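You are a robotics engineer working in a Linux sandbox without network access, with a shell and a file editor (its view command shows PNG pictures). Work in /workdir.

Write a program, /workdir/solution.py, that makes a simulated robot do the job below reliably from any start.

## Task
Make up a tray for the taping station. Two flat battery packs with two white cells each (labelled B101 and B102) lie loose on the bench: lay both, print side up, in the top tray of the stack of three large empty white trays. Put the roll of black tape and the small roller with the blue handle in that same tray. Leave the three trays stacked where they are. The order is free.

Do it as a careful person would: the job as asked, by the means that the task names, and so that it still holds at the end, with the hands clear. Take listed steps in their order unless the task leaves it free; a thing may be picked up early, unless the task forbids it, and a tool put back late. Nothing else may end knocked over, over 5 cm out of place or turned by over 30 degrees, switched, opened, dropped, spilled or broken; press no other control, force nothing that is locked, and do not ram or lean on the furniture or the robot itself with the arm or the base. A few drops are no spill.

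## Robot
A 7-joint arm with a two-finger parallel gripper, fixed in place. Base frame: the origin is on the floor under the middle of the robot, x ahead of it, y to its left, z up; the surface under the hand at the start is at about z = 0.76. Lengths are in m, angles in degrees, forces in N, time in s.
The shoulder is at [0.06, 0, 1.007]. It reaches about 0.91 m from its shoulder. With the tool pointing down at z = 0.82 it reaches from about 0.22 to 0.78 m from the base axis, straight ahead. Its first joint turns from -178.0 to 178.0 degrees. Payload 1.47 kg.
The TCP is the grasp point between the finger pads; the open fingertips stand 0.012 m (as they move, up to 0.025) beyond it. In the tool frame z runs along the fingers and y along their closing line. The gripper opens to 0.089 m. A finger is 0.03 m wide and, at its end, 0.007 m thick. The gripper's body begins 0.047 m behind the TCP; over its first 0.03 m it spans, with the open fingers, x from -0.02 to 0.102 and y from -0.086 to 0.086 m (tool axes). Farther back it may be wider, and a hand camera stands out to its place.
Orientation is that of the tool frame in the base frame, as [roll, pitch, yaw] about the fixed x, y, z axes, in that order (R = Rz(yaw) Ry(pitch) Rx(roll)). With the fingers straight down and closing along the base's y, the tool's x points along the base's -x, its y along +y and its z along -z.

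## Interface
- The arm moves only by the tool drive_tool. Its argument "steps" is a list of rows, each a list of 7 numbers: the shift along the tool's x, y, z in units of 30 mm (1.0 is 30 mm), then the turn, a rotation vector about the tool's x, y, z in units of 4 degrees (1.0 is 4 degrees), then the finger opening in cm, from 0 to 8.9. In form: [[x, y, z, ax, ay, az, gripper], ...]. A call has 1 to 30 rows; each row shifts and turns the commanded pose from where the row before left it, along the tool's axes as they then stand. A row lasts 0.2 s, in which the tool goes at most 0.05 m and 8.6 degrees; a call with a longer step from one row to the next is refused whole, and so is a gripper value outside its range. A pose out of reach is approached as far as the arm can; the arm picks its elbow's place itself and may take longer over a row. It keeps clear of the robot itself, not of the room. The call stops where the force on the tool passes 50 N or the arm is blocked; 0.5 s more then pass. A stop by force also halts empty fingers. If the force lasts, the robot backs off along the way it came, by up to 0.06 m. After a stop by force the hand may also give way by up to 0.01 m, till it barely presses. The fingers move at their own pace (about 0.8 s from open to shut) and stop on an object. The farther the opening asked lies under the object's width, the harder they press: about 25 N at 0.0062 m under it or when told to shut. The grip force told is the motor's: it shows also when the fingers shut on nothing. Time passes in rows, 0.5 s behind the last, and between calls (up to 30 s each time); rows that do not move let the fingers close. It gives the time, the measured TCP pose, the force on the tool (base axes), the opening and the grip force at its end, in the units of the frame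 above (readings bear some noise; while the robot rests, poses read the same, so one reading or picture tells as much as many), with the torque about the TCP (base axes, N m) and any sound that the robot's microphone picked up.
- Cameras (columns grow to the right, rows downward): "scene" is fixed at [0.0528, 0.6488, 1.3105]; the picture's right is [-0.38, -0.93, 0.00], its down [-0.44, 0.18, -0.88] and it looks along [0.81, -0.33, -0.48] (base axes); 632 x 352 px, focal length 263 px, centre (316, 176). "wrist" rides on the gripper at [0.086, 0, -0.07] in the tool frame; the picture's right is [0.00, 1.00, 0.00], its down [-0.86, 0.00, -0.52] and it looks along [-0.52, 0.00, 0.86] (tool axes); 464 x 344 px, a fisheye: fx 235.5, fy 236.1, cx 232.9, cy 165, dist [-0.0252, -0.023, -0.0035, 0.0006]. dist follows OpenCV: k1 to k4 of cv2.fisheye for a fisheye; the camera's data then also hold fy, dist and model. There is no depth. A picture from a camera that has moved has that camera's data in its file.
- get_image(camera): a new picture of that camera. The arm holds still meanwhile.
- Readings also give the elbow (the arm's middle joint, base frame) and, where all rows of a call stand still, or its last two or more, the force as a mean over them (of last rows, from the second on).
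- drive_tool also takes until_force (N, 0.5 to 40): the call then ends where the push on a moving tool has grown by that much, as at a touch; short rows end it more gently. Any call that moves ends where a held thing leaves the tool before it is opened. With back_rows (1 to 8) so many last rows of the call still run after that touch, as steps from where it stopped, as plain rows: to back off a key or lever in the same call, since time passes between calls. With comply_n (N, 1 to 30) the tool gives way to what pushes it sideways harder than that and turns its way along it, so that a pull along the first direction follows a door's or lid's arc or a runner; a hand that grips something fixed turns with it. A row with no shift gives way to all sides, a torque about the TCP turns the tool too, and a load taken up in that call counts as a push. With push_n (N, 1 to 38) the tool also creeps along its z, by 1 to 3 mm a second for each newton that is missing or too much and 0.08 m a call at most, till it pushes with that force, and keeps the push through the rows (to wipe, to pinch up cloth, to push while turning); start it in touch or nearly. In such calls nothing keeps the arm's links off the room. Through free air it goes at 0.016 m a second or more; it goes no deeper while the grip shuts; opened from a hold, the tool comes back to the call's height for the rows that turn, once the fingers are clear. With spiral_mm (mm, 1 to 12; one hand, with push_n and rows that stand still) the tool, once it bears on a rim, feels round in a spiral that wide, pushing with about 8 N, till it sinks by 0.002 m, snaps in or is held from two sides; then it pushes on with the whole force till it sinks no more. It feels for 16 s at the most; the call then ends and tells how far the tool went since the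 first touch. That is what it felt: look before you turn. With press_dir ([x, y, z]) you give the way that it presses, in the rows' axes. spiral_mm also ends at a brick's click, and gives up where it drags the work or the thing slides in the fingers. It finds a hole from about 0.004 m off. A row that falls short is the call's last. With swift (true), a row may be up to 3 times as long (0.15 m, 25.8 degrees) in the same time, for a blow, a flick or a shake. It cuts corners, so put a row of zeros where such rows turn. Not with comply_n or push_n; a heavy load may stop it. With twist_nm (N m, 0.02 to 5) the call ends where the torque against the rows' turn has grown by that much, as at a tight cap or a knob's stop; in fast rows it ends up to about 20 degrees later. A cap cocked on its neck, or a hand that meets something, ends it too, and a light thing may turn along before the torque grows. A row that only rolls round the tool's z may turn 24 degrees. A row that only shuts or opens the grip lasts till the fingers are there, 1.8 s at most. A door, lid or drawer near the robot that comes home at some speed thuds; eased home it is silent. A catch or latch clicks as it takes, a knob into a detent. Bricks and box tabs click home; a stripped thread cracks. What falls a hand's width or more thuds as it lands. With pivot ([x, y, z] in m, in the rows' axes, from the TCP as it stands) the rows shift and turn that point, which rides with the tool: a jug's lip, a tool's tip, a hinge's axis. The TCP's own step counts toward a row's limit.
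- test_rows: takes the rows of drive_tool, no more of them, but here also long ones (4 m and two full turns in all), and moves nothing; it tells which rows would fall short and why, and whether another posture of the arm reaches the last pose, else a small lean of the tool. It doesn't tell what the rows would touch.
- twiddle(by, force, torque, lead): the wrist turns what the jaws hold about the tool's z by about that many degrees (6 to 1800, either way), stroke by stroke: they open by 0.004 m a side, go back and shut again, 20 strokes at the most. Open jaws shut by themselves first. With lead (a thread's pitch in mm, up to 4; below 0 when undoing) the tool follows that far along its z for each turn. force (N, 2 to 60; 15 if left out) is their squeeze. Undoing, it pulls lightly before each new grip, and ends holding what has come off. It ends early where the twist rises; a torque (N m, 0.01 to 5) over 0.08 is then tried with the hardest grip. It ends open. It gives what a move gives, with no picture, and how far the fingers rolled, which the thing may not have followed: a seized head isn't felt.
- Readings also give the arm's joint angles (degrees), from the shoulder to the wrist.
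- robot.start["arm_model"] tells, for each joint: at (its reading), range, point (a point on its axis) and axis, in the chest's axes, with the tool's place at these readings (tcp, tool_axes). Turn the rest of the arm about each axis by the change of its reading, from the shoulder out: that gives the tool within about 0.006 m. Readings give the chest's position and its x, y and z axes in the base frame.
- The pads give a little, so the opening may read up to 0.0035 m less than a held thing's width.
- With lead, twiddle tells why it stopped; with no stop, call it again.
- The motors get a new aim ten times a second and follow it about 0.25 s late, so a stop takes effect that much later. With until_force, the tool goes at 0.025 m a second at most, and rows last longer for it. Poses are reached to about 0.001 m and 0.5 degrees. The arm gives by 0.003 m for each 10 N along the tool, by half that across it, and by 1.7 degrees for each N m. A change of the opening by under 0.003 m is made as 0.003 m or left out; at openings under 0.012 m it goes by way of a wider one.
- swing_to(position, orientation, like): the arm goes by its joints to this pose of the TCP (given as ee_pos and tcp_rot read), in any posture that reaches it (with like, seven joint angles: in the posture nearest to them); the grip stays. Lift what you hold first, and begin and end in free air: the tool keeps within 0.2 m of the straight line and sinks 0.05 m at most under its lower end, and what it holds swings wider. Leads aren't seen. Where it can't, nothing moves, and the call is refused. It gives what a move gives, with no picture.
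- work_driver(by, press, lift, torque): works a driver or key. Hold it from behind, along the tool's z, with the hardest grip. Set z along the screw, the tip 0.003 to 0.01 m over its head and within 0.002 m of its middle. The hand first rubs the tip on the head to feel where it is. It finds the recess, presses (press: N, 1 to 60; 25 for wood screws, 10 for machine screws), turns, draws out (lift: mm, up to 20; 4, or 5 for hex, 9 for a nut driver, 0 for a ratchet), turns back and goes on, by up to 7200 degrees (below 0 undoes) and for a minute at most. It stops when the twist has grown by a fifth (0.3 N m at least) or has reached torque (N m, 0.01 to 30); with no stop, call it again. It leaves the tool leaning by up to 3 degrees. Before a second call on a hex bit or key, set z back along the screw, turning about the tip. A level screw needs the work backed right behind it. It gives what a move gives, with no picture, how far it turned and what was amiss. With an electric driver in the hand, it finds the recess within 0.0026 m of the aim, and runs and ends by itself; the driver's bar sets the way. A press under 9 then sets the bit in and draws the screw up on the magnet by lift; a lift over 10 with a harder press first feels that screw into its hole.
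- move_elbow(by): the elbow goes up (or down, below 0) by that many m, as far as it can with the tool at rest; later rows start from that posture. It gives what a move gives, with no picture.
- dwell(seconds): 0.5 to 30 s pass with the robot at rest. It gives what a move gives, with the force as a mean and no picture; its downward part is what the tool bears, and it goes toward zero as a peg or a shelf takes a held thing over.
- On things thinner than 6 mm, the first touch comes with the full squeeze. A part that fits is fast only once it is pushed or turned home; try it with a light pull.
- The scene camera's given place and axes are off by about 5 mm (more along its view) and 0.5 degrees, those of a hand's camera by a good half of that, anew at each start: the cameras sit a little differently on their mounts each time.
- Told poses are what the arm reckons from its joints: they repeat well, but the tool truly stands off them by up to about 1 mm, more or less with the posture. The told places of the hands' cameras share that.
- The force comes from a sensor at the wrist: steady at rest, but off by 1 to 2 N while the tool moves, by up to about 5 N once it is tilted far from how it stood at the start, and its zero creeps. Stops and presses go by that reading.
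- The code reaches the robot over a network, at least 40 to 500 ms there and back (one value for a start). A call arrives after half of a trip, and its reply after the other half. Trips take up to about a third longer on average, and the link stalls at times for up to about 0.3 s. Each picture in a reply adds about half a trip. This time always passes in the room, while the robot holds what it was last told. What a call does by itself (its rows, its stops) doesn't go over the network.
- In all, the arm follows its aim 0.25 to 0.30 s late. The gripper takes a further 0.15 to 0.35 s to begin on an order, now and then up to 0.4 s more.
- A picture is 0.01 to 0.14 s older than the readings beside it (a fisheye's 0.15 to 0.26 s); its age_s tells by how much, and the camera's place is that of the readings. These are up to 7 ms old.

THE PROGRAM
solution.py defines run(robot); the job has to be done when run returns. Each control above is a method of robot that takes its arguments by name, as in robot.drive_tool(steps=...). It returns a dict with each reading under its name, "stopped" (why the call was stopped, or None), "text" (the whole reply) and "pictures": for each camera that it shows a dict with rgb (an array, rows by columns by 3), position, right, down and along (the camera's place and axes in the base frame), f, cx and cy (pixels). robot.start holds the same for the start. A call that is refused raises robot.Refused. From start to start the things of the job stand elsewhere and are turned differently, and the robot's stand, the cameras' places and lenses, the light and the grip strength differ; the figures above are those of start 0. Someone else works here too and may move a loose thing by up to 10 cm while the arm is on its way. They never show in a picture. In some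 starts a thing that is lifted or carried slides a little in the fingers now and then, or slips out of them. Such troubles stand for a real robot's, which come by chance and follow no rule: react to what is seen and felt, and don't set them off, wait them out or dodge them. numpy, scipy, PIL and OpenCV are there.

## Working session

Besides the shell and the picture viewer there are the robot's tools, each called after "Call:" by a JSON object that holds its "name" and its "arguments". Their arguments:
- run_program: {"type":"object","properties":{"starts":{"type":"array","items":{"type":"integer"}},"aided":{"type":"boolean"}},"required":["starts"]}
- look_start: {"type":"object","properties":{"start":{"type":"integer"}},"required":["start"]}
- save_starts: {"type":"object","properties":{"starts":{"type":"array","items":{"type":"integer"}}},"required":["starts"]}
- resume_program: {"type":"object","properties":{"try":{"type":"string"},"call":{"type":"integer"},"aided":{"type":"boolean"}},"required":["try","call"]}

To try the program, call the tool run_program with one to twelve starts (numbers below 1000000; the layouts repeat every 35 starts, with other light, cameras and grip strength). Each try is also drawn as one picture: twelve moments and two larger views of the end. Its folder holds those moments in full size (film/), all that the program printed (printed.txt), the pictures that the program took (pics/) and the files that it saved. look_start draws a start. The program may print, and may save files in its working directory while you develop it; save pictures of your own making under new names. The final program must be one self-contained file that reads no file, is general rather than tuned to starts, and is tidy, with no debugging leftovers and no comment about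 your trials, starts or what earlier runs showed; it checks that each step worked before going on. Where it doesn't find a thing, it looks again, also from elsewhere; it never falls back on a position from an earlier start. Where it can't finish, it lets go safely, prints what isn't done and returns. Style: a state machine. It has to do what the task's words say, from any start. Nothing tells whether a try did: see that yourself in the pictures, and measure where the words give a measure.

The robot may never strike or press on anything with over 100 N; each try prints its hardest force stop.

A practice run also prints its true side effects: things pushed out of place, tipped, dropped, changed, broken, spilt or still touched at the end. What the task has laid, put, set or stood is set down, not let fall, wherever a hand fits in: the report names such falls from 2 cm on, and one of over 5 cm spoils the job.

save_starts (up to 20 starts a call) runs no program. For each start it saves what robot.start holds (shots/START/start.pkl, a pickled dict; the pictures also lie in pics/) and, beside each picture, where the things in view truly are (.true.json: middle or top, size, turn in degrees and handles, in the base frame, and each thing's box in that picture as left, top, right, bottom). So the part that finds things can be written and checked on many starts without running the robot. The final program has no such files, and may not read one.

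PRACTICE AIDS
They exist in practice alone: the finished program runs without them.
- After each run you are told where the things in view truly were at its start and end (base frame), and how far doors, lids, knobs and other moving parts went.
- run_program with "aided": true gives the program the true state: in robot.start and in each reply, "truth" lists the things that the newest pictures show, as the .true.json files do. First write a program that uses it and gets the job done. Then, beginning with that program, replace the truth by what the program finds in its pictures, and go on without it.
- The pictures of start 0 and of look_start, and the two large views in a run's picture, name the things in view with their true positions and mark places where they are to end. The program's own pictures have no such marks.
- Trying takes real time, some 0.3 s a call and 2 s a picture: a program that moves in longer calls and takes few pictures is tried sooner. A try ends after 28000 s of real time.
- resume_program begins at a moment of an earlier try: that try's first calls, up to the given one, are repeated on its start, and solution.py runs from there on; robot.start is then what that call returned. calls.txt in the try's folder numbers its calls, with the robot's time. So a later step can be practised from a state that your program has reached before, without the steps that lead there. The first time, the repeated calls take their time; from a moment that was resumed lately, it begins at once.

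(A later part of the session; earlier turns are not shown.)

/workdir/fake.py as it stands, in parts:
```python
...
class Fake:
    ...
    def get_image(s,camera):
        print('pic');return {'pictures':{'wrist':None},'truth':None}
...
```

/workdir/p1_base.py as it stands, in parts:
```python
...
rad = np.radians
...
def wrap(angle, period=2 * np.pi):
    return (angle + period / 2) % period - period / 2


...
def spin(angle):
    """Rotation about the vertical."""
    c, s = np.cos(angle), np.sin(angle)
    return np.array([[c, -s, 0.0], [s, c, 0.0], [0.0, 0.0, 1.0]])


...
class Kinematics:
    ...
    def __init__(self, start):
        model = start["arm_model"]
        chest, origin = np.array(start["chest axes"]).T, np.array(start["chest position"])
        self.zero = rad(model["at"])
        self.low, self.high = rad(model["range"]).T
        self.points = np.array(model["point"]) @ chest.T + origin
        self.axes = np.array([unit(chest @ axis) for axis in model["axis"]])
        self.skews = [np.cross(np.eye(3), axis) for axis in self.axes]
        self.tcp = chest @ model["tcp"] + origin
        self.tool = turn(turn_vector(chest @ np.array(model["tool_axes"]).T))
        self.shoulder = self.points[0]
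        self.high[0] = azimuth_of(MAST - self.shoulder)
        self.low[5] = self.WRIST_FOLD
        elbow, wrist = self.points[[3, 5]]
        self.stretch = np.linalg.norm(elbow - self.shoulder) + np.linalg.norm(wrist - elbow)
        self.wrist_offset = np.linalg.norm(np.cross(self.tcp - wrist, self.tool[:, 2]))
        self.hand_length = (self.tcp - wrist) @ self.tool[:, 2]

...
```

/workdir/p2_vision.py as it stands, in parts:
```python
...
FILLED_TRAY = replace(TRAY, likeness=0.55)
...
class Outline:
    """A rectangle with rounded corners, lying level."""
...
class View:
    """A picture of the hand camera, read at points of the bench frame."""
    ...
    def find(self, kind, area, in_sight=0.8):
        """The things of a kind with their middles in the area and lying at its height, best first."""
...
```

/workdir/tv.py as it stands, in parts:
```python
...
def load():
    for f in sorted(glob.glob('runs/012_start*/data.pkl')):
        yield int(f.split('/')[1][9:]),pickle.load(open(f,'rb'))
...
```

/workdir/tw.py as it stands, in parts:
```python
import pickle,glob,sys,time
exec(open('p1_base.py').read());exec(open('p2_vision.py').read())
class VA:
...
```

View /workdir/v/fin.png

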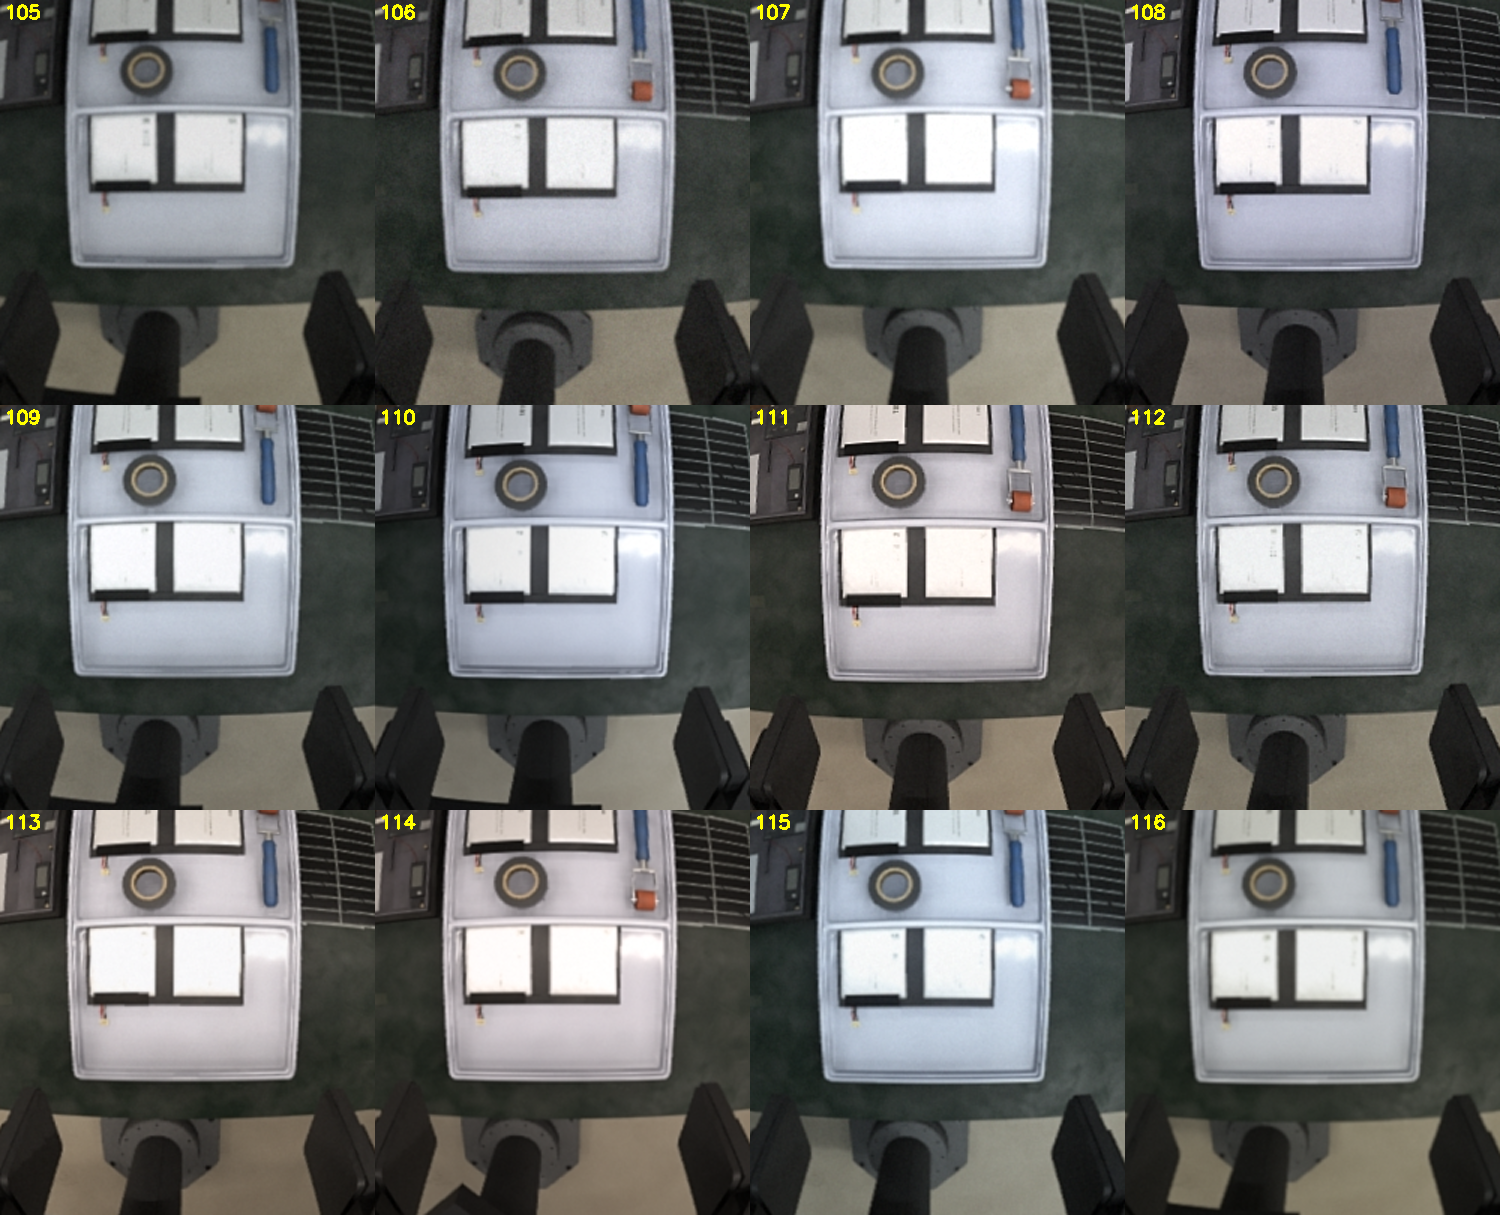

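Call:
{"name": "run_program", "arguments": {"starts": [117,118,119,120,121,122,123,124,125,126,127,128]}}

```text
start 117: the program ran to its end; ended at 566 s after 274 calls; force stops 0; side effects: none; picture: runs/037_start117/film.png
truly, at the start (base frame, m): plain battery pack middle [0.549, 0.392, 0.763], turned -124.0 degrees; large tray middle [0.665, -0.045, 0.794], turned -90.0 degrees; plain battery pack middle [0.573, -0.484, 0.763], turned -146.0 degrees; insulating tape middle [0.594, 0.202, 0.769], turned 22.0 degrees; tape roller middle [0.571, -0.307, 0.769], turned 96.0 degrees; large battery tray middle [0.665, -0.045, 0.781], turned -90.0 degrees; large battery tray middle [0.665, -0.045, 0.768], turned -90.0 degrees; lead of pack b one zero two middle [0.56, 0.295, 0.762], turned to -0.9 degrees (shut 0.0, open 90.0); laid tape strip middle [0.553, 0.327, 0.766], turned -124.0 degrees; roller wheel middle [0.565, -0.242, 0.772], turned to 0.0 degrees (shut 0.0, open 360.0); tape strip middle [0.682, -0.222, 0.761], turned -89.0 degrees; tape strip middle [0.7, -0.221, 0.761], turned -89.0 degrees; tape strip middle [0.718, -0.221, 0.761], turned -89.0 degrees
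truly, at the end (base frame, m): plain battery pack middle [0.613, -0.021, 0.792], turned 90.0 degrees; large tray middle [0.665, -0.045, 0.794], turned -90.0 degrees; plain battery pack middle [0.795, -0.022, 0.792], turned 90.0 degrees; insulating tape middle [0.709, 0.0, 0.798], turned 1.0 degrees; tape roller middle [0.755, -0.144, 0.798], turned -179.0 degrees; laid tape strip middle [0.573, 0.031, 0.795], turned 90.0 degrees; lead of pack b one zero two middle [0.549, 0.053, 0.791], turned to -1.2 degrees (shut 0.0, open 90.0); large battery tray middle [0.665, -0.045, 0.781], turned -90.0 degrees; roller wheel middle [0.69, -0.145, 0.801], turned to 3.4 degrees (shut 0.0, open 360.0); large battery tray middle [0.665, -0.045, 0.768], turned -90.0 degrees; lead of pack b one zero one middle [0.732, 0.052, 0.791], turned to -1.2 degrees (shut 0.0, open 90.0); laid tape strip middle [0.755, 0.03, 0.795], turned 90.0 degrees; tape strip middle [0.682, -0.222, 0.761], turned -89.0 degrees; tape strip middle [0.7, -0.221, 0.761], turned -89.0 degrees; tape strip middle [0.718, -0.221, 0.761], turned -89.0 degrees; tape strip middle [0.736, -0.22, 0.761], turned -89.0 degrees
truly, parts that move: lead of pack b one zero two turns from 0 (shut) to 90 (open) degrees: -0.9 at the start, -2.6 to -0.9 on the way, -1.2 at the end; roller wheel turns from 0 (shut) to 360 (open) degrees: 0 at the start, 0 to 3.4 on the way, 3.4 at the end; lead of pack b one zero one turns from 0 (shut) to 90 (open) degrees: -0.9 at the start, -2.7 to -0.9 on the way, -1.2 at the end; right margin of the tape sheet turns from 0 (shut) to 90 (open) degrees: -0 at the start, -0 to -0 on the way, -0 at the end; probe clamp lever turns from -3 (shut) to 80 (open) degrees: 80 at the start, 80 to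 80 on the way, 80 at the end; lead of pack b one zero seven turns from 0 (shut) to 90 (open) degrees: -0.4 at the start, -0.4 to -0.4 on the way, -0.4 at the end; left margin of the part-used tape sheet turns from 0 (shut) to 90 (open) degrees: -0 at the start, -0 to -0 on the way, -0 at the end
The tray is made up.

start 118: the program ran to its end; ended at 520 s after 267 calls; force stops 0; side effects: none; picture: runs/037_start118/film.png
truly, at the start (base frame, m): plain battery pack middle [0.583, 0.407, 0.763], turned -109.0 degrees; large tray middle [0.665, -0.045, 0.794], turned -90.0 degrees; plain battery pack middle [0.52, -0.551, 0.763], turned -77.0 degrees; insulating tape middle [0.473, 0.204, 0.769], turned 25.0 degrees; tape roller middle [0.633, -0.341, 0.769], turned -72.0 degrees; large battery tray middle [0.665, -0.045, 0.781], turned -90.0 degrees; large battery tray middle [0.665, -0.045, 0.768], turned -90.0 degrees; lead of pack b one zero two middle [0.618, 0.316, 0.762], turned to -0.9 degrees (shut 0.0, open 90.0); laid tape strip middle [0.603, 0.345, 0.766], turned -109.0 degrees; tape strip middle [0.682, -0.222, 0.761], turned -89.0 degrees; tape strip middle [0.7, -0.221, 0.761], turned -89.0 degrees; tape strip middle [0.718, -0.221, 0.761], turned -89.0 degrees; tape strip middle [0.736, -0.22, 0.761], turned -89.0 degrees; carrier pad middle [0.792, 0.278, 0.771], turned -90.0 degrees; tape strip middle [0.754, -0.22, 0.761], turned -89.0 degrees; laptop base middle [0.792, 0.278, 0.788], turned -90.0 degrees
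truly, at the end (base frame, m): plain battery pack middle [0.613, -0.025, 0.792], turned 90.0 degrees; large tray middle [0.665, -0.045, 0.794], turned -90.0 degrees; plain battery pack middle [0.8, -0.023, 0.792], turned 90.0 degrees; insulating tape middle [0.711, -0.007, 0.798], turned -1.0 degrees; tape roller middle [0.756, -0.147, 0.798], turned 0.0 degrees; laid tape strip middle [0.573, 0.027, 0.795], turned 90.0 degrees; large battery tray middle [0.665, -0.045, 0.781], turned -90.0 degrees; large battery tray middle [0.665, -0.045, 0.768], turned -90.0 degrees; lead of pack b one zero one middle [0.738, 0.051, 0.791], turned to -1.2 degrees (shut 0.0, open 90.0); laid tape strip middle [0.761, 0.029, 0.795], turned 90.0 degrees; tape strip middle [0.682, -0.222, 0.761], turned -89.0 degrees; tape strip middle [0.7, -0.221, 0.761], turned -89.0 degrees; roller wheel middle [0.821, -0.148, 0.802], turned to -0.3 degrees (shut 0.0, open 360.0); tape strip middle [0.718, -0.221, 0.761], turned -89.0 degrees; tape strip middle [0.736, -0.22, 0.761], turned -89.0 degrees; tape strip middle [0.754, -0.22, 0.761], turned -89.0 degrees
truly, parts that move: lead of pack b one zero two turns from 0 (shut) to 90 (open) degrees: -0.9 at the start, -3.1 to -0.9 on the way, -1.2 at the end; roller wheel turns from 0 (shut) to 360 (open) degrees: -0 at the start, -0.3 to 0.4 on the way, -0.3 at the end; lead of pack b one zero one turns from 0 (shut) to 90 (open) degrees: -0.9 at the start, -2.7 to -0.9 on the way, -1.2 at the end; right margin of the tape sheet turns from 0 (shut) to 90 (open) degrees: -0 at the start, -0 to -0 on the way, -0 at the end; probe clamp lever turns from -3 (shut) to 80 (open) degrees: 80 at the start, 80 to 80 on the way, 80 at the end; tester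 mode dial turns from 0 (shut) to 90 (open) degrees: 0 at the start, 0 to 0 on the way, 0 at the end; lead of pack b one zero seven turns from 0 (shut) to 90 (open) degrees: -0.4 at the start, -0.4 to -0.4 on the way, -0.4 at the end; left margin of the part-used tape sheet turns from 0 (shut) to 90 (open) degrees: -0 at the start, -0 to -0 on the way, -0 at the end
The tray is made up.

start 119: the program ran to its end; ended at 532 s after 251 calls; force stops 0; side effects: none; picture: runs/037_start119/film.png
truly, at the start (base frame, m): plain battery pack middle [0.206, 0.655, 0.763], turned 65.0 degrees; large tray middle [0.643, 0.439, 0.794], turned -45.0 degrees; plain battery pack middle [0.874, -0.058, 0.763], turned 56.0 degrees; insulating tape middle [0.379, 0.588, 0.769], turned -172.0 degrees; tape roller middle [0.837, 0.132, 0.769], turned 130.0 degrees
truly, at the end (base frame, m): plain battery pack middle [0.591, 0.417, 0.792], turned 135.0 degrees; large tray middle [0.643, 0.439, 0.794], turned -45.0 degrees; plain battery pack middle [0.721, 0.551, 0.792], turned 135.0 degrees; insulating tape middle [0.643, 0.502, 0.798], turned 172.0 degrees; tape roller middle [0.777, 0.432, 0.798], turned -135.0 degrees; laid tape strip middle [0.526, 0.426, 0.795], turned 135.0 degrees; lead of pack b one zero two middle [0.494, 0.425, 0.791], turned to -0.5 degrees (shut 0.0, open 90.0); large battery tray middle [0.643, 0.439, 0.781], turned -45.0 degrees; roller wheel middle [0.731, 0.386, 0.802], turned to -122.2 degrees (shut 0.0, open 360.0); large battery tray middle [0.643, 0.439, 0.768], turned -45.0 degrees; lead of pack b one zero one middle [0.624, 0.559, 0.791], turned to -1.2 degrees (shut 0.0, open 90.0); laid tape strip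 middle [0.656, 0.56, 0.795], turned 135.0 degrees; tape strip middle [0.78, 0.326, 0.761], turned -43.0 degrees; tape strip middle [0.793, 0.339, 0.761], turned -43.0 degrees; tape strip middle [0.805, 0.352, 0.761], turned -43.0 degrees; tape strip middle [0.817, 0.365, 0.761], turned -43.0 degrees
truly, parts that move: roller wheel turns from 0 (shut) to 360 (open) degrees: -0 at the start, -142.3 to -0 on the way, -122.2 at the end; lead of pack b one zero one turns from 0 (shut) to 90 (open) degrees: -0.9 at the start, -1.8 to -0.9 on the way, -1.2 at the end; right margin of the tape sheet turns from 0 (shut) to 90 (open) degrees: -0 at the start, -0 to -0 on the way, -0 at the end; left margin of the tape sheet turns from 0 (shut) to 90 (open) degrees: -0 at the start, -0 to -0 on the way, -0 at the end; probe clamp lever turns from -3 (shut) to 80 (open) degrees: 80 at the start, 80 to 80 on the way, 80 at the end; lead of pack b one zero two turns from 0 (shut) to 90 (open) degrees: -0.9 at the start, -3 to -0.5 on the way, -0.5 at the end; lead of pack b one zero seven turns from 0 (shut) to 90 (open) degrees: -0.4 at the start, -0.4 to -0.4 on the way, -0.4 at the end; left margin of the part-used tape sheet turns from 0 (shut) to 90 (open) degrees: -0 at the start, -0 to -0 on the way, -0 at the end
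PICK_UP: the fingers did not get the roller
The tray is made up.

start 120: the program ran to its end; ended at 431 s after 209 calls; force stops 0; side effects: none; picture: runs/037_start120/film.png
truly, at the start (base frame, m): plain battery pack middle [0.554, 0.21, 0.763], turned -160.0 degrees; large tray middle [0.715, -0.145, 0.794], turned -90.0 degrees; plain battery pack middle [0.555, -0.561, 0.763], turned 20.0 degrees; insulating tape middle [0.659, 0.066, 0.769], turned -42.0 degrees; tape roller middle [0.597, -0.409, 0.769], turned -160.0 degrees; roller wheel middle [0.535, -0.432, 0.772], turned to -0.0 degrees (shut 0.0, open 360.0)
truly, at the end (base frame, m): plain battery pack middle [0.662, -0.122, 0.792], turned 90.0 degrees; large tray middle [0.715, -0.145, 0.794], turned -90.0 degrees; plain battery pack middle [0.85, -0.121, 0.792], turned 90.0 degrees; insulating tape middle [0.761, -0.1, 0.798], turned -73.0 degrees; tape roller middle [0.808, -0.243, 0.798], turned -180.0 degrees; laid tape strip middle [0.623, -0.07, 0.795], turned 90.0 degrees; large battery tray middle [0.715, -0.145, 0.781], turned -90.0 degrees; roller wheel middle [0.743, -0.243, 0.802], turned to -0.1 degrees (shut 0.0, open 360.0); large battery tray middle [0.715, -0.145, 0.768], turned -90.0 degrees; lead of pack b one zero one middle [0.787, -0.047, 0.791], turned to -1.2 degrees (shut 0.0, open 90.0); laid tape strip middle [0.81, -0.069, 0.795], turned 90.0 degrees; tape strip middle [0.732, -0.322, 0.761], turned -89.0 degrees; tape strip middle [0.75, -0.321, 0.761], turned -89.0 degrees; tape strip middle [0.768, -0.321, 0.761], turned -89.0 degrees; tape strip middle [0.786, -0.32, 0.761], turned -89.0 degrees; tape strip middle [0.804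, -0.32, 0.761], turned -89.0 degrees
truly, parts that move: roller wheel turns from 0 (shut) to 360 (open) degrees: -0 at the start, -0.6 to 0.1 on the way, -0.1 at the end; lead of pack b one zero one turns from 0 (shut) to 90 (open) degrees: -0.9 at the start, -1.5 to -0.6 on the way, -1.2 at the end; left margin of the tape sheet turns from 0 (shut) to 90 (open) degrees: -0 at the start, -0 to -0 on the way, -0 at the end; right margin of the tape sheet turns from 0 (shut) to 90 (open) degrees: -0 at the start, -0 to -0 on the way, -0 at the end; probe clamp lever turns from -3 (shut) to 80 (open) degrees: 80 at the start, 80 to 80 on the way, 80 at the end; ioniser rotor turns from 0 (shut) to 360 (open) degrees: 0 at the start, 0 to 0 on the way, 0 at the end; tester power switch turns from 0 (shut) to 90 (open) degrees: 0 at the start, 0 to 0 on the way, 0 at the end; lead of pack b one zero two turns from 0 (shut) to 90 (open) degrees: -0.9 at the start, -3 to -0.9 on the way, -1 at the end
PICK_UP: the fingers did not get the roll of tape
The tray is made up.

start 121: the program ran to its end; ended at 493 s after 259 calls; force stops 0; side effects: none; picture: runs/037_start121/film.png
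truly, at the start (base frame, m): plain battery pack middle [0.55, 0.296, 0.763], turned 68.0 degrees; large tray middle [0.665, -0.095, 0.794], turned -90.0 degrees; plain battery pack middle [0.488, -0.524, 0.763], turned -103.0 degrees; insulating tape middle [0.598, 0.119, 0.769], turned -76.0 degrees; tape roller middle [0.607, -0.451, 0.769], turned 90.0 degrees; laid tape strip middle [0.533, 0.359, 0.766], turned 68.0 degrees
truly, at the end (base frame, m): plain battery pack middle [0.611, -0.071, 0.792], turned 90.0 degrees; large tray middle [0.665, -0.095, 0.794], turned -90.0 degrees; plain battery pack middle [0.799, -0.071, 0.792], turned 90.0 degrees; insulating tape middle [0.711, -0.05, 0.798], turned -107.0 degrees; tape roller middle [0.756, -0.194, 0.798], turned 180.0 degrees; laid tape strip middle [0.572, -0.018, 0.795], turned 90.0 degrees; large battery tray middle [0.665, -0.095, 0.781], turned -90.0 degrees; roller wheel middle [0.691, -0.194, 0.802], turned to 2.3 degrees (shut 0.0, open 360.0); large battery tray middle [0.665, -0.095, 0.768], turned -90.0 degrees; lead of pack b one zero one middle [0.737, 0.004, 0.791], turned to -1.2 degrees (shut 0.0, open 90.0); laid tape strip middle [0.76, -0.019, 0.795], turned 90.0 degrees; tape strip middle [0.682, -0.272, 0.761], turned -89.0 degrees; tape strip middle [0.7, -0.271, 0.761], turned -89.0 degrees; tape strip middle [0.718, -0.271, 0.761], turned -89.0 degrees; tape strip middle [0.736, -0.27, 0.761], turned -89.0 degrees; tape strip middle [0.754, -0.27, 0.761], turned -89.0 degrees
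truly, parts that move: roller wheel turns from 0 (shut) to 360 (open) degrees: -0 at the start, -2 to 2.3 on the way, 2.3 at the end; lead of pack b one zero one turns from 0 (shut) to 90 (open) degrees: -0.9 at the start, -2.7 to -0.9 on the way, -1.2 at the end; right margin of the tape sheet turns from 0 (shut) to 90 (open) degrees: -0 at the start, -0 to -0 on the way, -0 at the end; probe clamp lever turns from -3 (shut) to 80 (open) degrees: 80 at the start, 80 to 80 on the way, 80 at the end; lead of pack b one zero two turns from 0 (shut) to 90 (open) degrees: -0.9 at the start, -3 to -0.9 on the way, -1.2 at the end; lead of pack b one zero seven turns from 0 (shut) to 90 (open) degrees: -0.4 at the start, -0.4 to -0.4 on the way, -0.4 at the end; call lamp switch turns from 0 (shut) to 90 (open) degrees: 0 at the start, 0 to 0 on the way, 0 at the end; left margin of the part-used tape sheet turns from 0 (shut) to 90 (open) degrees: -0 at the start, -0 to -0 on the way, -0 at the end
PICK_UP: the fingers did not get the roll of tape
The tray is made up.

start 122: the program ran to its end; ended at 501 s after 256 calls; force stops 0; side effects: none; picture: runs/037_start122/film.png
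truly, at the start (base frame, m): plain battery pack middle [0.525, 0.359, 0.763], turned 36.0 degrees; large tray middle [0.715, -0.045, 0.794], turned -90.0 degrees; plain battery pack middle [0.577, -0.63, 0.763], turned -24.0 degrees; insulating tape middle [0.616, 0.201, 0.769], turned 163.0 degrees; tape roller middle [0.571, -0.367, 0.769], turned -23.0 degrees; roller wheel middle [0.631, -0.392, 0.772], turned to -0.0 degrees (shut 0.0, open 360.0); tape strip middle [0.734, -0.292, 0.761], turned -89.0 degrees
truly, at the end (base frame, m): plain battery pack middle [0.662, -0.022, 0.792], turned 90.0 degrees; large tray middle [0.715, -0.045, 0.794], turned -90.0 degrees; plain battery pack middle [0.845, -0.024, 0.792], turned 89.0 degrees; insulating tape middle [0.759, -0.003, 0.798], turned 102.0 degrees; tape roller middle [0.805, -0.147, 0.798], turned 0.0 degrees; laid tape strip middle [0.623, 0.03, 0.795], turned 90.0 degrees; large battery tray middle [0.715, -0.045, 0.781], turned -90.0 degrees; large battery tray middle [0.715, -0.045, 0.768], turned -90.0 degrees; lead of pack b one zero one middle [0.784, 0.051, 0.791], turned to -1.2 degrees (shut 0.0, open 90.0); laid tape strip middle [0.806, 0.029, 0.795], turned 89.0 degrees; tape strip middle [0.732, -0.222, 0.761], turned -89.0 degrees; roller wheel middle [0.87, -0.147, 0.802], turned to -2.6 degrees (shut 0.0, open 360.0); tape strip middle [0.75, -0.221, 0.761], turned -89.0 degrees; tape strip middle [0.768, -0.221, 0.761], turned -89.0 degrees; tape strip middle [0.786, -0.22, 0.761], turned -89.0 degrees; tape strip middle [0.804, -0.22, 0.761], turned -89.0 degrees
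truly, parts that move: roller wheel turns from 0 (shut) to 360 (open) degrees: -0 at the start, -2.6 to 0.3 on the way, -2.6 at the end; lead of pack b one zero one turns from 0 (shut) to 90 (open) degrees: -0.9 at the start, -2.7 to -0.9 on the way, -1.2 at the end; right margin of the tape sheet turns from 0 (shut) to 90 (open) degrees: -0 at the start, -0 to -0 on the way, -0 at the end; left margin of the tape sheet turns from 0 (shut) to 90 (open) degrees: -0 at the start, -0 to -0 on the way, -0 at the end; probe clamp lever turns from -3 (shut) to 80 (open) degrees: 80 at the start, 80 to 80 on the way, 80 at the end; tester start button slides from 0 (shut) to 4 (open) mm: -0 at the start, -0 to -0 on the way, -0 at the end; emergency stop knob slides from 0 (shut) to 8 (open) mm: 0 at the start, 0 to 0 on the way, 0 at the end; ioniser rotor turns from 0 (shut) to 360 (open) degrees: 0 at the start, 0 to 0 on the way, 0 at the end
PICK_UP: the fingers came down on something
The tray is made up.

start 123: the program ran to its end; ended at 389 s after 192 calls; force stops 0; side effects: none; picture: runs/037_start123/film.png
truly, at the start (base frame, m): plain battery pack middle [0.212, 0.566, 0.763], turned 45.0 degrees; large tray middle [0.573, 0.368, 0.794], turned -45.0 degrees; plain battery pack middle [0.797, -0.104, 0.763], turned 178.0 degrees; insulating tape middle [0.272, 0.422, 0.769], turned -178.0 degrees; tape roller middle [0.863, 0.044, 0.769], turned 147.0 degrees; large battery tray middle [0.573, 0.368, 0.781], turned -45.0 degrees; large battery tray middle [0.573, 0.368, 0.768], turned -45.0 degrees; tape strip middle [0.71, 0.255, 0.761], turned -43.0 degrees; tape strip middle [0.722, 0.268, 0.761], turned -43.0 degrees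; tape strip middle [0.734, 0.281, 0.761], turned -43.0 degrees; tape strip middle [0.747, 0.294, 0.761], turned -43.0 degrees; tape strip middle [0.759, 0.307, 0.761], turned -43.0 degrees; tape strip middle [0.761, 0.207, 0.761], turned -43.0 degrees; tape strip middle [0.772, 0.32, 0.761], turned -43.0 degrees; tape strip middle [0.773, 0.22, 0.761], turned -43.0 degrees; tape sheet middle [0.785, 0.283, 0.76], turned -43.0 degrees
truly, at the end (base frame, m): plain battery pack middle [0.518, 0.345, 0.792], turned 136.0 degrees; large tray middle [0.576, 0.364, 0.794], turned -44.0 degrees; plain battery pack middle [0.653, 0.476, 0.792], turned 136.0 degrees; insulating tape middle [0.578, 0.427, 0.798], turned 165.0 degrees; tape roller middle [0.714, 0.358, 0.798], turned -134.0 degrees; laid tape strip middle [0.453, 0.353, 0.795], turned 136.0 degrees; large battery tray middle [0.576, 0.364, 0.781], turned -44.0 degrees; roller wheel middle [0.668, 0.312, 0.802], turned to -0.7 degrees (shut 0.0, open 360.0); large battery tray middle [0.576, 0.364, 0.768], turned -44.0 degrees; lead of pack b one zero one middle [0.556, 0.482, 0.791], turned to -1.2 degrees (shut 0.0, open 90.0); laid tape strip middle [0.588, 0.483, 0.795], turned 136.0 degrees; tape strip middle [0.71, 0.255, 0.761], turned -43.0 degrees; tape strip middle [0.722, 0.268, 0.761], turned -43.0 degrees; tape strip middle [0.734, 0.281, 0.761], turned -43.0 degrees; tape strip middle [0.747, 0.294, 0.761], turned -43.0 degrees; tape strip middle [0.759, 0.307, 0.761], turned -43.0 degrees
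truly, parts that move: roller wheel turns from 0 (shut) to 360 (open) degrees: -0 at the start, -0.8 to 0.4 on the way, -0.7 at the end; right margin of the tape sheet turns from 0 (shut) to 90 (open) degrees: -0 at the start, -0 to -0 on the way, -0 at the end; lead of pack b one zero one turns from 0 (shut) to 90 (open) degrees: -0.9 at the start, -2.6 to -0.9 on the way, -1.2 at the end; probe clamp lever turns from -3 (shut) to 80 (open) degrees: 80 at the start, 80 to 80 on the way, 80 at the end; tester start button slides from 0 (shut) to 4 (open) mm: -0 at the start, -0 to -0 on the way, -0 at the end; lead of pack b one zero two turns from 0 (shut) to 90 (open) degrees: -0.9 at the start, -3.2 to -0.9 on the way, -1.2 at the end; lead of pack b one zero seven turns from 0 (shut) to 90 (open) degrees: -0.4 at the start, -0.4 to -0.4 on the way, -0.4 at the end; left margin of the part-used tape sheet turns from 0 (shut) to 90 (open) degrees: -0 at the start, -0 to -0 on the way, -0 at the end
The tray is made up.

start 124: the program ran to its end; ended at 493 s after 241 calls; force stops 0; side effects: none; picture: runs/037_start124/film.png
truly, at the start (base frame, m): plain battery pack middle [0.53, 0.16, 0.763], turned -90.0 degrees; large tray middle [0.715, -0.145, 0.794], turned -90.0 degrees; plain battery pack middle [0.548, -0.608, 0.763], turned 70.0 degrees; insulating tape middle [0.664, 0.153, 0.769], turned 72.0 degrees; tape roller middle [0.682, -0.571, 0.769], turned -99.0 degrees; large battery tray middle [0.715, -0.145, 0.781], turned -90.0 degrees; large battery tray middle [0.715, -0.145, 0.768], turned -90.0 degrees; tape strip middle [0.732, -0.322, 0.761], turned -89.0 degrees; lead of pack b one zero one middle [0.515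, -0.517, 0.762], turned to -0.9 degrees (shut 0.0, open 90.0); tape strip middle [0.75, -0.321, 0.761], turned -89.0 degrees; tape strip middle [0.734, -0.392, 0.761], turned -89.0 degrees; tape strip middle [0.768, -0.321, 0.761], turned -89.0 degrees; laid tape strip middle [0.529, -0.546, 0.766], turned 70.0 degrees; tape strip middle [0.752, -0.392, 0.761], turned -89.0 degrees; tape strip middle [0.786, -0.32, 0.761], turned -89.0 degrees; tape strip middle [0.77, -0.391, 0.761], turned -89.0 degrees
truly, at the end (base frame, m): plain battery pack middle [0.662, -0.122, 0.792], turned 90.0 degrees; large tray middle [0.715, -0.145, 0.794], turned -90.0 degrees; plain battery pack middle [0.85, -0.121, 0.792], turned 90.0 degrees; insulating tape middle [0.76, -0.103, 0.798], turned 53.0 degrees; tape roller middle [0.806, -0.246, 0.798], turned -3.0 degrees; laid tape strip middle [0.623, -0.07, 0.795], turned 90.0 degrees; lead of pack b one zero two middle [0.599, -0.048, 0.791], turned to -1.2 degrees (shut 0.0, open 90.0); large battery tray middle [0.715, -0.145, 0.781], turned -90.0 degrees; large battery tray middle [0.715, -0.145, 0.768], turned -90.0 degrees; lead of pack b one zero one middle [0.787, -0.047, 0.791], turned to -1.2 degrees (shut 0.0, open 90.0); laid tape strip middle [0.81, -0.069, 0.795], turned 90.0 degrees; tape strip middle [0.732, -0.322, 0.761], turned -89.0 degrees; roller wheel middle [0.871, -0.249, 0.802], turned to -4.9 degrees (shut 0.0, open 360.0); tape strip middle [0.75, -0.321, 0.761], turned -89.0 degrees; tape strip middle [0.768, -0.321, 0.761], turned -89.0 degrees; tape strip middle [0.786, -0.32, 0.761], turned -89.0 degrees
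truly, parts that move: lead of pack b one zero one turns from 0 (shut) to 90 (open) degrees: -0.9 at the start, -1.6 to 2.2 on the way, -1.2 at the end; lead of pack b one zero two turns from 0 (shut) to 90 (open) degrees: -0.9 at the start, -3.2 to -0.9 on the way, -1.2 at the end; roller wheel turns from 0 (shut) to 360 (open) degrees: 0 at the start, -7.9 to 0 on the way, -4.9 at the end; right margin of the tape sheet turns from 0 (shut) to 90 (open) degrees: -0 at the start, -0 to -0 on the way, -0 at the end; probe clamp lever turns from -3 (shut) to 80 (open) degrees: 80 at the start, 80 to 80 on the way, 80 at the end; lead of pack b one zero seven turns from 0 (shut) to 90 (open) degrees: -0.4 at the start, -0.4 to -0.4 on the way, -0.4 at the end; left margin of the part-used tape sheet turns from 0 (shut) to 90 (open) degrees: -0 at the start, -0 to -0 on the way, -0 at the end
BRING_OVER: it slipped out of the fingers
The tray is made up.

start 125: the program ran to its end; ended at 513 s after 260 calls; force stops 0; side effects: none; picture: runs/037_start125/film.png
truly, at the start (base frame, m): plain battery pack middle [0.592, 0.293, 0.763], turned 11.0 degrees; large tray middle [0.715, -0.145, 0.794], turned -90.0 degrees; plain battery pack middle [0.558, -0.646, 0.763], turned 121.0 degrees; insulating tape middle [0.666, 0.06, 0.769], turned -6.0 degrees; tape roller middle [0.538, -0.435, 0.769], turned -153.0 degrees; roller wheel middle [0.481, -0.464, 0.772], turned to -0.0 degrees (shut 0.0, open 360.0); lead of pack b one zero one middle [0.466, -0.615, 0.762], turned to -0.9 degrees (shut 0.0, open 90.0); laid tape strip middle [0.497, -0.622, 0.766], turned 121.0 degrees
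truly, at the end (base frame, m): plain battery pack middle [0.663, -0.121, 0.792], turned 90.0 degrees; large tray middle [0.715, -0.145, 0.794], turned -90.0 degrees; plain battery pack middle [0.846, -0.118, 0.792], turned 90.0 degrees; insulating tape middle [0.761, -0.094, 0.798], turned -31.0 degrees; tape roller middle [0.807, -0.242, 0.798], turned -180.0 degrees; laid tape strip middle [0.623, -0.069, 0.795], turned 90.0 degrees; large battery tray middle [0.715, -0.145, 0.781], turned -90.0 degrees; roller wheel middle [0.742, -0.242, 0.802], turned to 1.3 degrees (shut 0.0, open 360.0); large battery tray middle [0.715, -0.145, 0.768], turned -90.0 degrees; lead of pack b one zero one middle [0.783, -0.044, 0.791], turned to -1.2 degrees (shut 0.0, open 90.0); laid tape strip middle [0.806, -0.066, 0.795], turned 90.0 degrees; tape strip middle [0.732, -0.322, 0.761], turned -89.0 degrees; tape strip middle [0.75, -0.321, 0.761], turned -89.0 degrees; tape strip middle [0.768, -0.321, 0.761], turned -89.0 degrees; tape strip middle [0.786, -0.32, 0.761], turned -89.0 degrees; tape strip middle [0.804, -0.32, 0.761], turned -89.0 degrees
truly, parts that move: roller wheel turns from 0 (shut) to 360 (open) degrees: -0 at the start, -3.5 to 1.3 on the way, 1.3 at the end; lead of pack b one zero one turns from 0 (shut) to 90 (open) degrees: -0.9 at the start, -1.9 to -0.9 on the way, -1.2 at the end; right margin of the tape sheet turns from 0 (shut) to 90 (open) degrees: -0 at the start, -0 to -0 on the way, -0 at the end; left margin of the tape sheet turns from 0 (shut) to 90 (open) degrees: -0 at the start, -0 to -0 on the way, -0 at the end; probe clamp lever turns from -3 (shut) to 80 (open) degrees: 80 at the start, 80 to 80 on the way, 80 at the end; lead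 of pack b one zero two turns from 0 (shut) to 90 (open) degrees: -0.9 at the start, -3 to -0.9 on the way, -1 at the end; lead of pack b one zero seven turns from 0 (shut) to 90 (open) degrees: -0.4 at the start, -0.4 to -0.4 on the way, -0.4 at the end; left margin of the part-used tape sheet turns from 0 (shut) to 90 (open) degrees: -0 at the start, -0 to -0 on the way, -0 at the end
The tray is made up.

start 126: the program ran to its end; ended at 469 s after 239 calls; force stops 0; side effects: none; picture: runs/037_start126/film.png
truly, at the start (base frame, m): plain battery pack middle [0.578, 0.329, 0.763], turned -66.0 degrees; large tray middle [0.715, -0.145, 0.794], turned -90.0 degrees; plain battery pack middle [0.52, -0.65, 0.763], turned 3.0 degrees; insulating tape middle [0.59, 0.089, 0.769], turned -161.0 degrees; tape roller middle [0.61, -0.335, 0.769], turned 166.0 degrees; large battery tray middle [0.715, -0.145, 0.781], turned -90.0 degrees; large battery tray middle [0.715, -0.145, 0.768], turned -90.0 degrees
truly, at the end (base frame, m): plain battery pack middle [0.662, -0.118, 0.792], turned 90.0 degrees; large tray middle [0.715, -0.145, 0.794], turned -90.0 degrees; plain battery pack middle [0.849, -0.118, 0.792], turned 90.0 degrees; insulating tape middle [0.761, -0.097, 0.798], turned -169.0 degrees; tape roller middle [0.808, -0.242, 0.798], turned -180.0 degrees; laid tape strip middle [0.623, -0.066, 0.795], turned 90.0 degrees; lead of pack b one zero two middle [0.599, -0.044, 0.791], turned to -0.6 degrees (shut 0.0, open 90.0); large battery tray middle [0.715, -0.145, 0.781], turned -90.0 degrees; roller wheel middle [0.743, -0.242, 0.802], turned to 163.6 degrees (shut 0.0, open 360.0); large battery tray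 middle [0.715, -0.145, 0.768], turned -90.0 degrees; lead of pack b one zero one middle [0.786, -0.044, 0.791], turned to -1.2 degrees (shut 0.0, open 90.0); laid tape strip middle [0.809, -0.066, 0.795], turned 90.0 degrees; tape strip middle [0.732, -0.322, 0.761], turned -89.0 degrees; tape strip middle [0.75, -0.321, 0.761], turned -89.0 degrees; tape strip middle [0.768, -0.321, 0.761], turned -89.0 degrees; tape strip middle [0.786, -0.32, 0.761], turned -89.0 degrees
truly, parts that move: roller wheel turns from 0 (shut) to 360 (open) degrees: 0 at the start, 0 to 164 on the way, 163.6 at the end; lead of pack b one zero one turns from 0 (shut) to 90 (open) degrees: -0.9 at the start, -3.3 to -0.9 on the way, -1.2 at the end; left margin of the tape sheet turns from 0 (shut) to 90 (open) degrees: -0 at the start, -0 to -0 on the way, -0 at the end; right margin of the tape sheet turns from 0 (shut) to 90 (open) degrees: -0 at the start, -0 to -0 on the way, -0 at the end; probe clamp lever turns from -3 (shut) to 80 (open) degrees: 80 at the start, 80 to 80 on the way, 80 at the end; lead of pack b one zero two turns from 0 (shut) to 90 (open) degrees: -0.9 at the start, -3.1 to -0.6 on the way, -0.6 at the end; lead of pack b one zero seven turns from 0 (shut) to 90 (open) degrees: -0.4 at the start, -0.4 to -0.4 on the way, -0.4 at the end; left margin of the part-used tape sheet turns from 0 (shut) to 90 (open) degrees: -0 at the start, -0 to -0 on the way, -0 at the end
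PICK_UP: the fingers did not get the roller
The tray is made up.

start 127: the program ran to its end; ended at 744 s after 312 calls; force stops 0; side effects: none; picture: runs/037_start127/film.png
truly, at the start (base frame, m): plain battery pack middle [0.616, 0.424, 0.763], turned -160.0 degrees; large tray middle [0.765, -0.045, 0.794], turned -90.0 degrees; plain battery pack middle [0.677, -0.478, 0.763], turned -91.0 degrees; insulating tape middle [0.686, 0.213, 0.769], turned 36.0 degrees; tape roller middle [0.546, -0.358, 0.769], turned -62.0 degrees; laid tape strip middle [0.581, 0.369, 0.766], turned -160.0 degrees
truly, at the end (base frame, m): plain battery pack middle [0.713, -0.021, 0.792], turned 90.0 degrees; large tray middle [0.765, -0.045, 0.794], turned -90.0 degrees; plain battery pack middle [0.899, -0.023, 0.792], turned 90.0 degrees; insulating tape middle [0.81, -0.004, 0.798], turned 14.0 degrees; tape roller middle [0.855, -0.145, 0.798], turned 0.0 degrees; laid tape strip middle [0.673, 0.031, 0.795], turned 90.0 degrees; lead of pack b one zero two middle [0.65, 0.053, 0.791], turned to -1.2 degrees (shut 0.0, open 90.0); large battery tray middle [0.765, -0.045, 0.781], turned -90.0 degrees; large battery tray middle [0.765, -0.045, 0.768], turned -90.0 degrees; lead of pack b one zero one middle [0.837, 0.051, 0.791], turned to -1.2 degrees (shut 0.0, open 90.0); laid tape strip middle [0.86, 0.029, 0.795], turned 90.0 degrees; tape strip middle [0.782, -0.222, 0.761], turned -89.0 degrees; roller wheel middle [0.92, -0.145, 0.802], turned to 2.1 degrees (shut 0.0, open 360.0); tape strip middle [0.8, -0.221, 0.761], turned -89.0 degrees; tape strip middle [0.818, -0.221, 0.761], turned -89.0 degrees; tape strip middle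 [0.836, -0.22, 0.761], turned -89.0 degrees
truly, parts that move: roller wheel turns from 0 (shut) to 360 (open) degrees: -0 at the start, -0.1 to 2.3 on the way, 2.1 at the end; lead of pack b one zero one turns from 0 (shut) to 90 (open) degrees: -0.9 at the start, -1.5 to -0.9 on the way, -1.2 at the end; right margin of the tape sheet turns from 0 (shut) to 90 (open) degrees: -0 at the start, -0 to -0 on the way, -0 at the end; left margin of the tape sheet turns from 0 (shut) to 90 (open) degrees: -0 at the start, -0 to -0 on the way, -0 at the end; probe clamp lever turns from -3 (shut) to 80 (open) degrees: 80 at the start, 80 to 80 on the way, 80 at the end; ioniser switch turns from 0 (shut) to 90 (open) degrees: 0 at the start, 0 to 0 on the way, 0 at the end; emergency stop knob slides from 0 (shut) to 8 (open) mm: 0 at the start, 0 to 0 on the way, 0 at the end; ioniser rotor turns from 0 (shut) to 360 (open) degrees: 0 at the start, 0 to 0 on the way, 0 at the end
PICK_UP: the fingers did not get the roll of tape
The tray is made up.

start 128: the program ran to its end; ended at 502 s after 277 calls; force stops 0; side effects: none; picture: runs/037_start128/film.png
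truly, at the start (base frame, m): plain battery pack middle [0.61, 0.353, 0.763], turned -23.0 degrees; large tray middle [0.765, -0.095, 0.794], turned -90.0 degrees; plain battery pack middle [0.568, -0.542, 0.763], turned 129.0 degrees; insulating tape middle [0.661, 0.141, 0.769], turned -29.0 degrees; tape roller middle [0.671, -0.346, 0.769], turned 110.0 degrees; roller wheel middle [0.648, -0.285, 0.772], turned to -0.0 degrees (shut 0.0, open 360.0); large battery tray middle [0.765, -0.095, 0.781], turned -90.0 degrees; large battery tray middle [0.765, -0.095, 0.768], turned -90.0 degrees; tape strip middle [0.782, -0.272, 0.761], turned -89.0 degrees
truly, at the end (base frame, m): plain battery pack middle [0.713, -0.073, 0.792], turned 90.0 degrees; large tray middle [0.765, -0.095, 0.794], turned -90.0 degrees; plain battery pack middle [0.9, -0.073, 0.792], turned 90.0 degrees; insulating tape middle [0.812, -0.052, 0.798], turned -43.0 degrees; tape roller middle [0.859, -0.196, 0.798], turned 180.0 degrees; laid tape strip middle [0.674, -0.021, 0.795], turned 90.0 degrees; lead of pack b one zero two middle [0.651, 0.001, 0.791], turned to -1.2 degrees (shut 0.0, open 90.0); large battery tray middle [0.765, -0.095, 0.781], turned -90.0 degrees; roller wheel middle [0.794, -0.196, 0.801], turned to 33.0 degrees (shut 0.0, open 360.0); large battery tray middle [0.765, -0.095, 0.768], turned -90.0 degrees; lead of pack b one zero one middle [0.838, 0.001, 0.791], turned to -1.2 degrees (shut 0.0, open 90.0); laid tape strip middle [0.861, -0.021, 0.795], turned 90.0 degrees; tape strip middle [0.782, -0.272, 0.761], turned -89.0 degrees; tape strip middle [0.8, -0.271, 0.761], turned -89.0 degrees; tape strip middle [0.818, -0.271, 0.761], turned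 -89.0 degrees; tape strip middle [0.836, -0.27, 0.761], turned -89.0 degrees
truly, parts that move: roller wheel turns from 0 (shut) to 360 (open) degrees: -0 at the start, -0.2 to 34.2 on the way, 33 at the end; lead of pack b one zero one turns from 0 (shut) to 90 (open) degrees: -0.9 at the start, -1.9 to 2.1 on the way, -1.2 at the end; right margin of the tape sheet turns from 0 (shut) to 90 (open) degrees: -0 at the start, -0 to -0 on the way, -0 at the end; left margin of the tape sheet turns from 0 (shut) to 90 (open) degrees: -0 at the start, -0 to -0 on the way, -0 at the end; lead of pack b one zero two turns from 0 (shut) to 90 (open) degrees: -0.9 at the start, -2.6 to -0.9 on the way, -1.2 at the end; lead of pack b one zero seven turns from 0 (shut) to 90 (open) degrees: -0.4 at the start, -0.4 to -0.4 on the way, -0.4 at the end; left margin of the part-used tape sheet turns from 0 (shut) to 90 (open) degrees: -0 at the start, -0 to -0 on the way, -0 at the end
SET_DOWN: it slipped out of the fingers
LAY_DOWN: it slipped out of the fingers
The tray is made up.
```

```bash
cd /workdir && cat > t13.py <<'EOF'
import json,glob,sys
exec(open('p1_base.py').read());exec(open('p2_vision.py').read())
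run=sys.argv[1];c=np.array([0.573,0.368,0.76]);yaw=rad(-45)
for f in sorted(glob.glob(run+'/pics/*wrist.json')):
    d=json.load(open(f));v=View.__new__(View);v.lens=d
    v.place=spin(yaw).T@(np.array(d['position'])-c);v.axes=spin(yaw).T@np.column_stack([d['right'],d['down'],d['along']])
    im=cv2.imread(f[:-4]+'png')[...,::-1];v.whole=v.clear=(im/np.percentile(im,97)).astype('f4')
    t=v.find(FILLED_TRAY,Outline(np.zeros(3),0,(.02,.02)),in_sight=.4)
    print(f[-14:-11],(v.place*1000).round(),[((x.middle[:2]*1000).round().tolist(),round(np.degrees(wrap(x.yaw,np.pi)),1)) for x in t[:1]])
EOF
OMP_NUM_THREADS=1 python3 t13.py runs/037_start123 | sed 's/np.float64//'; tail -32 runs/037_start123/calls.txt | cut -c1-130
```

```text
000 [ -90. -205.  299.] [([-3.0, -9.0], (-0.5))]
002 [ 130. -272.  488.] [([6.0, 6.0], (-0.6))]
006 [  7.  26. 219.] [([1.0, -46.0], (-0.0))]
008 [  6. -39. 450.] [([1.0, 4.0], (-0.8))]
011 [ 401. -137.  419.] []
013 [437. -22. 239.] []
016 [448. -22. 210.] []
035 [  1. -42. 449.] [([-0.0, 4.0], (-0.5))]
037 [ 401. -136.  419.] []
039 [ 491. -172.  239.] []
043 [ 511. -246.  208.] []
054 [ 460. -124.  239.] []
058 [572. -92. 207.] []
069 [ 329. -148.  239.] [([-22.0, -2.0], (86.4))]
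073 [335.  27. 160.] []
082 [ 332. -247.  239.] [([40.0, -4.0], (-2.8))]
089 [ 416. -420.   93.] []
119 [  0. -44. 450.] [([0.0, 4.0], (-0.4))]
121 [ 401. -136.  420.] []
124 [-360. -126.  419.] [([-6.0, -1.0], (-0.9))]
127 [-254. -172.  239.] [([-14.0, -3.0], (-0.4))]
129 [-278.  -91.  162.] []
142 [ -0. -43. 449.] [([-0.0, 4.0], (-0.3))]
144 [-358. -126.  419.] [([-6.0, -0.0], (-0.9))]
146 [-394. -114.  240.] [([-10.0, 5.0], (-10.9))]
150 [-327.   11.  163.] []
159 [-486. -138.  240.] []
162 [-547. -161.  164.] []
170 [-452. -113.  240.] []
174 [-513.   19.  165.] []
183 [-498. -185.  239.] []
186 [-482.  -23.  160.] []
194 [-485. -248.  239.] []
202 [-573. -416.   93.] []
231 [ -0. -43. 449.] [([5.0, 3.0], (1.0))]
161 331.6 s swing_to
162 332.9 s swing_to
163 333.1 s test_rows
164 335.6 s drive_tool
165 335.8 s get_image
166 337.4 s drive_tool
167 340.6 s drive_tool
168 342.6 s drive_tool
169 343.6 s drive_tool
170 345.6 s drive_tool
171 350.3 s drive_tool
172 352.5 s drive_tool
173 354.9 s drive_tool
174 356.5 s drive_tool
175 357.8 s swing_to
176 359.1 s swing_to
177 360.8 s swing_to
178 362.1 s swing_to
179 363.9 s swing_to
180 365.4 s swing_to
181 366.6 s swing_to
182 368.1 s swing_to
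183 370.5 s drive_tool
184 372.7 s drive_tool
185 374.7 s drive_tool
186 376.4 s drive_tool
187 380.6 s drive_tool
188 382.8 s drive_tool
189 384.8 s swing_to
190 386.4 s swing_to
191 388.6 s drive_tool
192 388.9 s get_image
```

```bash
cd /workdir && cat > probe.py <<'EOF'
def run(robot):
    s=robot.start;print(s['ee_pos'],s['tcp_rot'],s['joint angles'],s['ft_force'],s['elbow'])
    for t in robot.get_image(camera='scene')['truth']:
        if t['name'] in('plain battery pack','large tray'): print(t['name'],t['centre'],t['yaw'],t['tilt'])
EOF
cp probe.py solution.py
```

```text
(no output)
```

Call:
{"name": "resume_program", "arguments": {"try": "runs/037_start123", "call": 178, "aided": true}}

```text
start 123: the program ran to its end; ended at 363 s after 1 calls; force stops 0; side effects: pack tipped; pack tape tipped; pack is still touched; picture: runs/038_start123/film.png
truly, at the start (base frame, m): plain battery pack middle [0.212, 0.566, 0.763], turned 45.0 degrees; large tray middle [0.573, 0.368, 0.794], turned -45.0 degrees; plain battery pack middle [0.797, -0.104, 0.763], turned 178.0 degrees; insulating tape middle [0.272, 0.422, 0.769], turned -178.0 degrees; tape roller middle [0.863, 0.044, 0.769], turned 147.0 degrees; large battery tray middle [0.573, 0.368, 0.781], turned -45.0 degrees; large battery tray middle [0.573, 0.368, 0.768], turned -45.0 degrees; tape strip middle [0.71, 0.255, 0.761], turned -43.0 degrees; tape strip middle [0.722, 0.268, 0.761], turned -43.0 degrees; tape strip middle [0.734, 0.281, 0.761], turned -43.0 degrees; tape strip middle [0.747, 0.294, 0.761], turned -43.0 degrees; tape strip middle [0.759, 0.307, 0.761], turned -43.0 degrees; tape strip middle [0.761, 0.207, 0.761], turned -43.0 degrees;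 tape strip middle [0.772, 0.32, 0.761], turned -43.0 degrees; tape strip middle [0.773, 0.22, 0.761], turned -43.0 degrees; tape sheet middle [0.785, 0.283, 0.76], turned -43.0 degrees
truly, at the end (base frame, m): plain battery pack middle [0.343, 0.42, 0.868], turned 134.0 degrees; large tray middle [0.576, 0.364, 0.794], turned -44.0 degrees; plain battery pack middle [0.652, 0.476, 0.792], turned 136.0 degrees; insulating tape middle [0.578, 0.427, 0.798], turned 165.0 degrees; tape roller middle [0.714, 0.358, 0.798], turned -134.0 degrees; laid tape strip middle [0.29, 0.44, 0.9], turned 134.0 degrees; lead of pack b one zero two middle [0.261, 0.443, 0.915], turned to -2.9 degrees (shut 0.0, open 90.0); large battery tray middle [0.576, 0.364, 0.781], turned -44.0 degrees; large battery tray middle [0.576, 0.364, 0.768], turned -44.0 degrees; laid tape strip middle [0.588, 0.483, 0.795], turned 136.0 degrees; carrier pad middle [0.434, 0.686, 0.771], turned -45.0 degrees; laptop base middle [0.434, 0.686, 0.788], turned -45.0 degrees; roller wheel middle [0.668, 0.312, 0.802], turned to -0.7 degrees (shut 0.0, open 360.0); tape strip middle [0.71, 0.255, 0.761], turned -43.0 degrees; tape strip middle [0.722, 0.268, 0.761], turned -43.0 degrees
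truly, parts that move: roller wheel turns from 0 (shut) to 360 (open) degrees: -0 at the start, -0.8 to 0.4 on the way, -0.7 at the end; probe clamp lever turns from -3 (shut) to 80 (open) degrees: 80 at the start, 80 to 80 on the way, 80 at the end; tester mode dial turns from 0 (shut) to 90 (open) degrees: 0 at the start, 0 to 0 on the way, 0 at the end; lead of pack b one zero two turns from 0 (shut) to 90 (open) degrees: -0.9 at the start, -3.2 to -0.9 on the way, -2.9 at the end
[0.321, 0.4, 0.9017] [138.3, 0.2, 133.9] [-25.0, -18.7, 71.7, 148.0, -68.3, -12.6, -9.1] [-0.4, 0.5, -2.0] [0.0101, 0.0778, 1.2898]
plain battery pack [0.343, 0.42, 0.868] 134.0 49
large tray [0.576, 0.364, 0.794] -44.0 0
plain battery pack [0.652, 0.476, 0.792] 136.0 0
```

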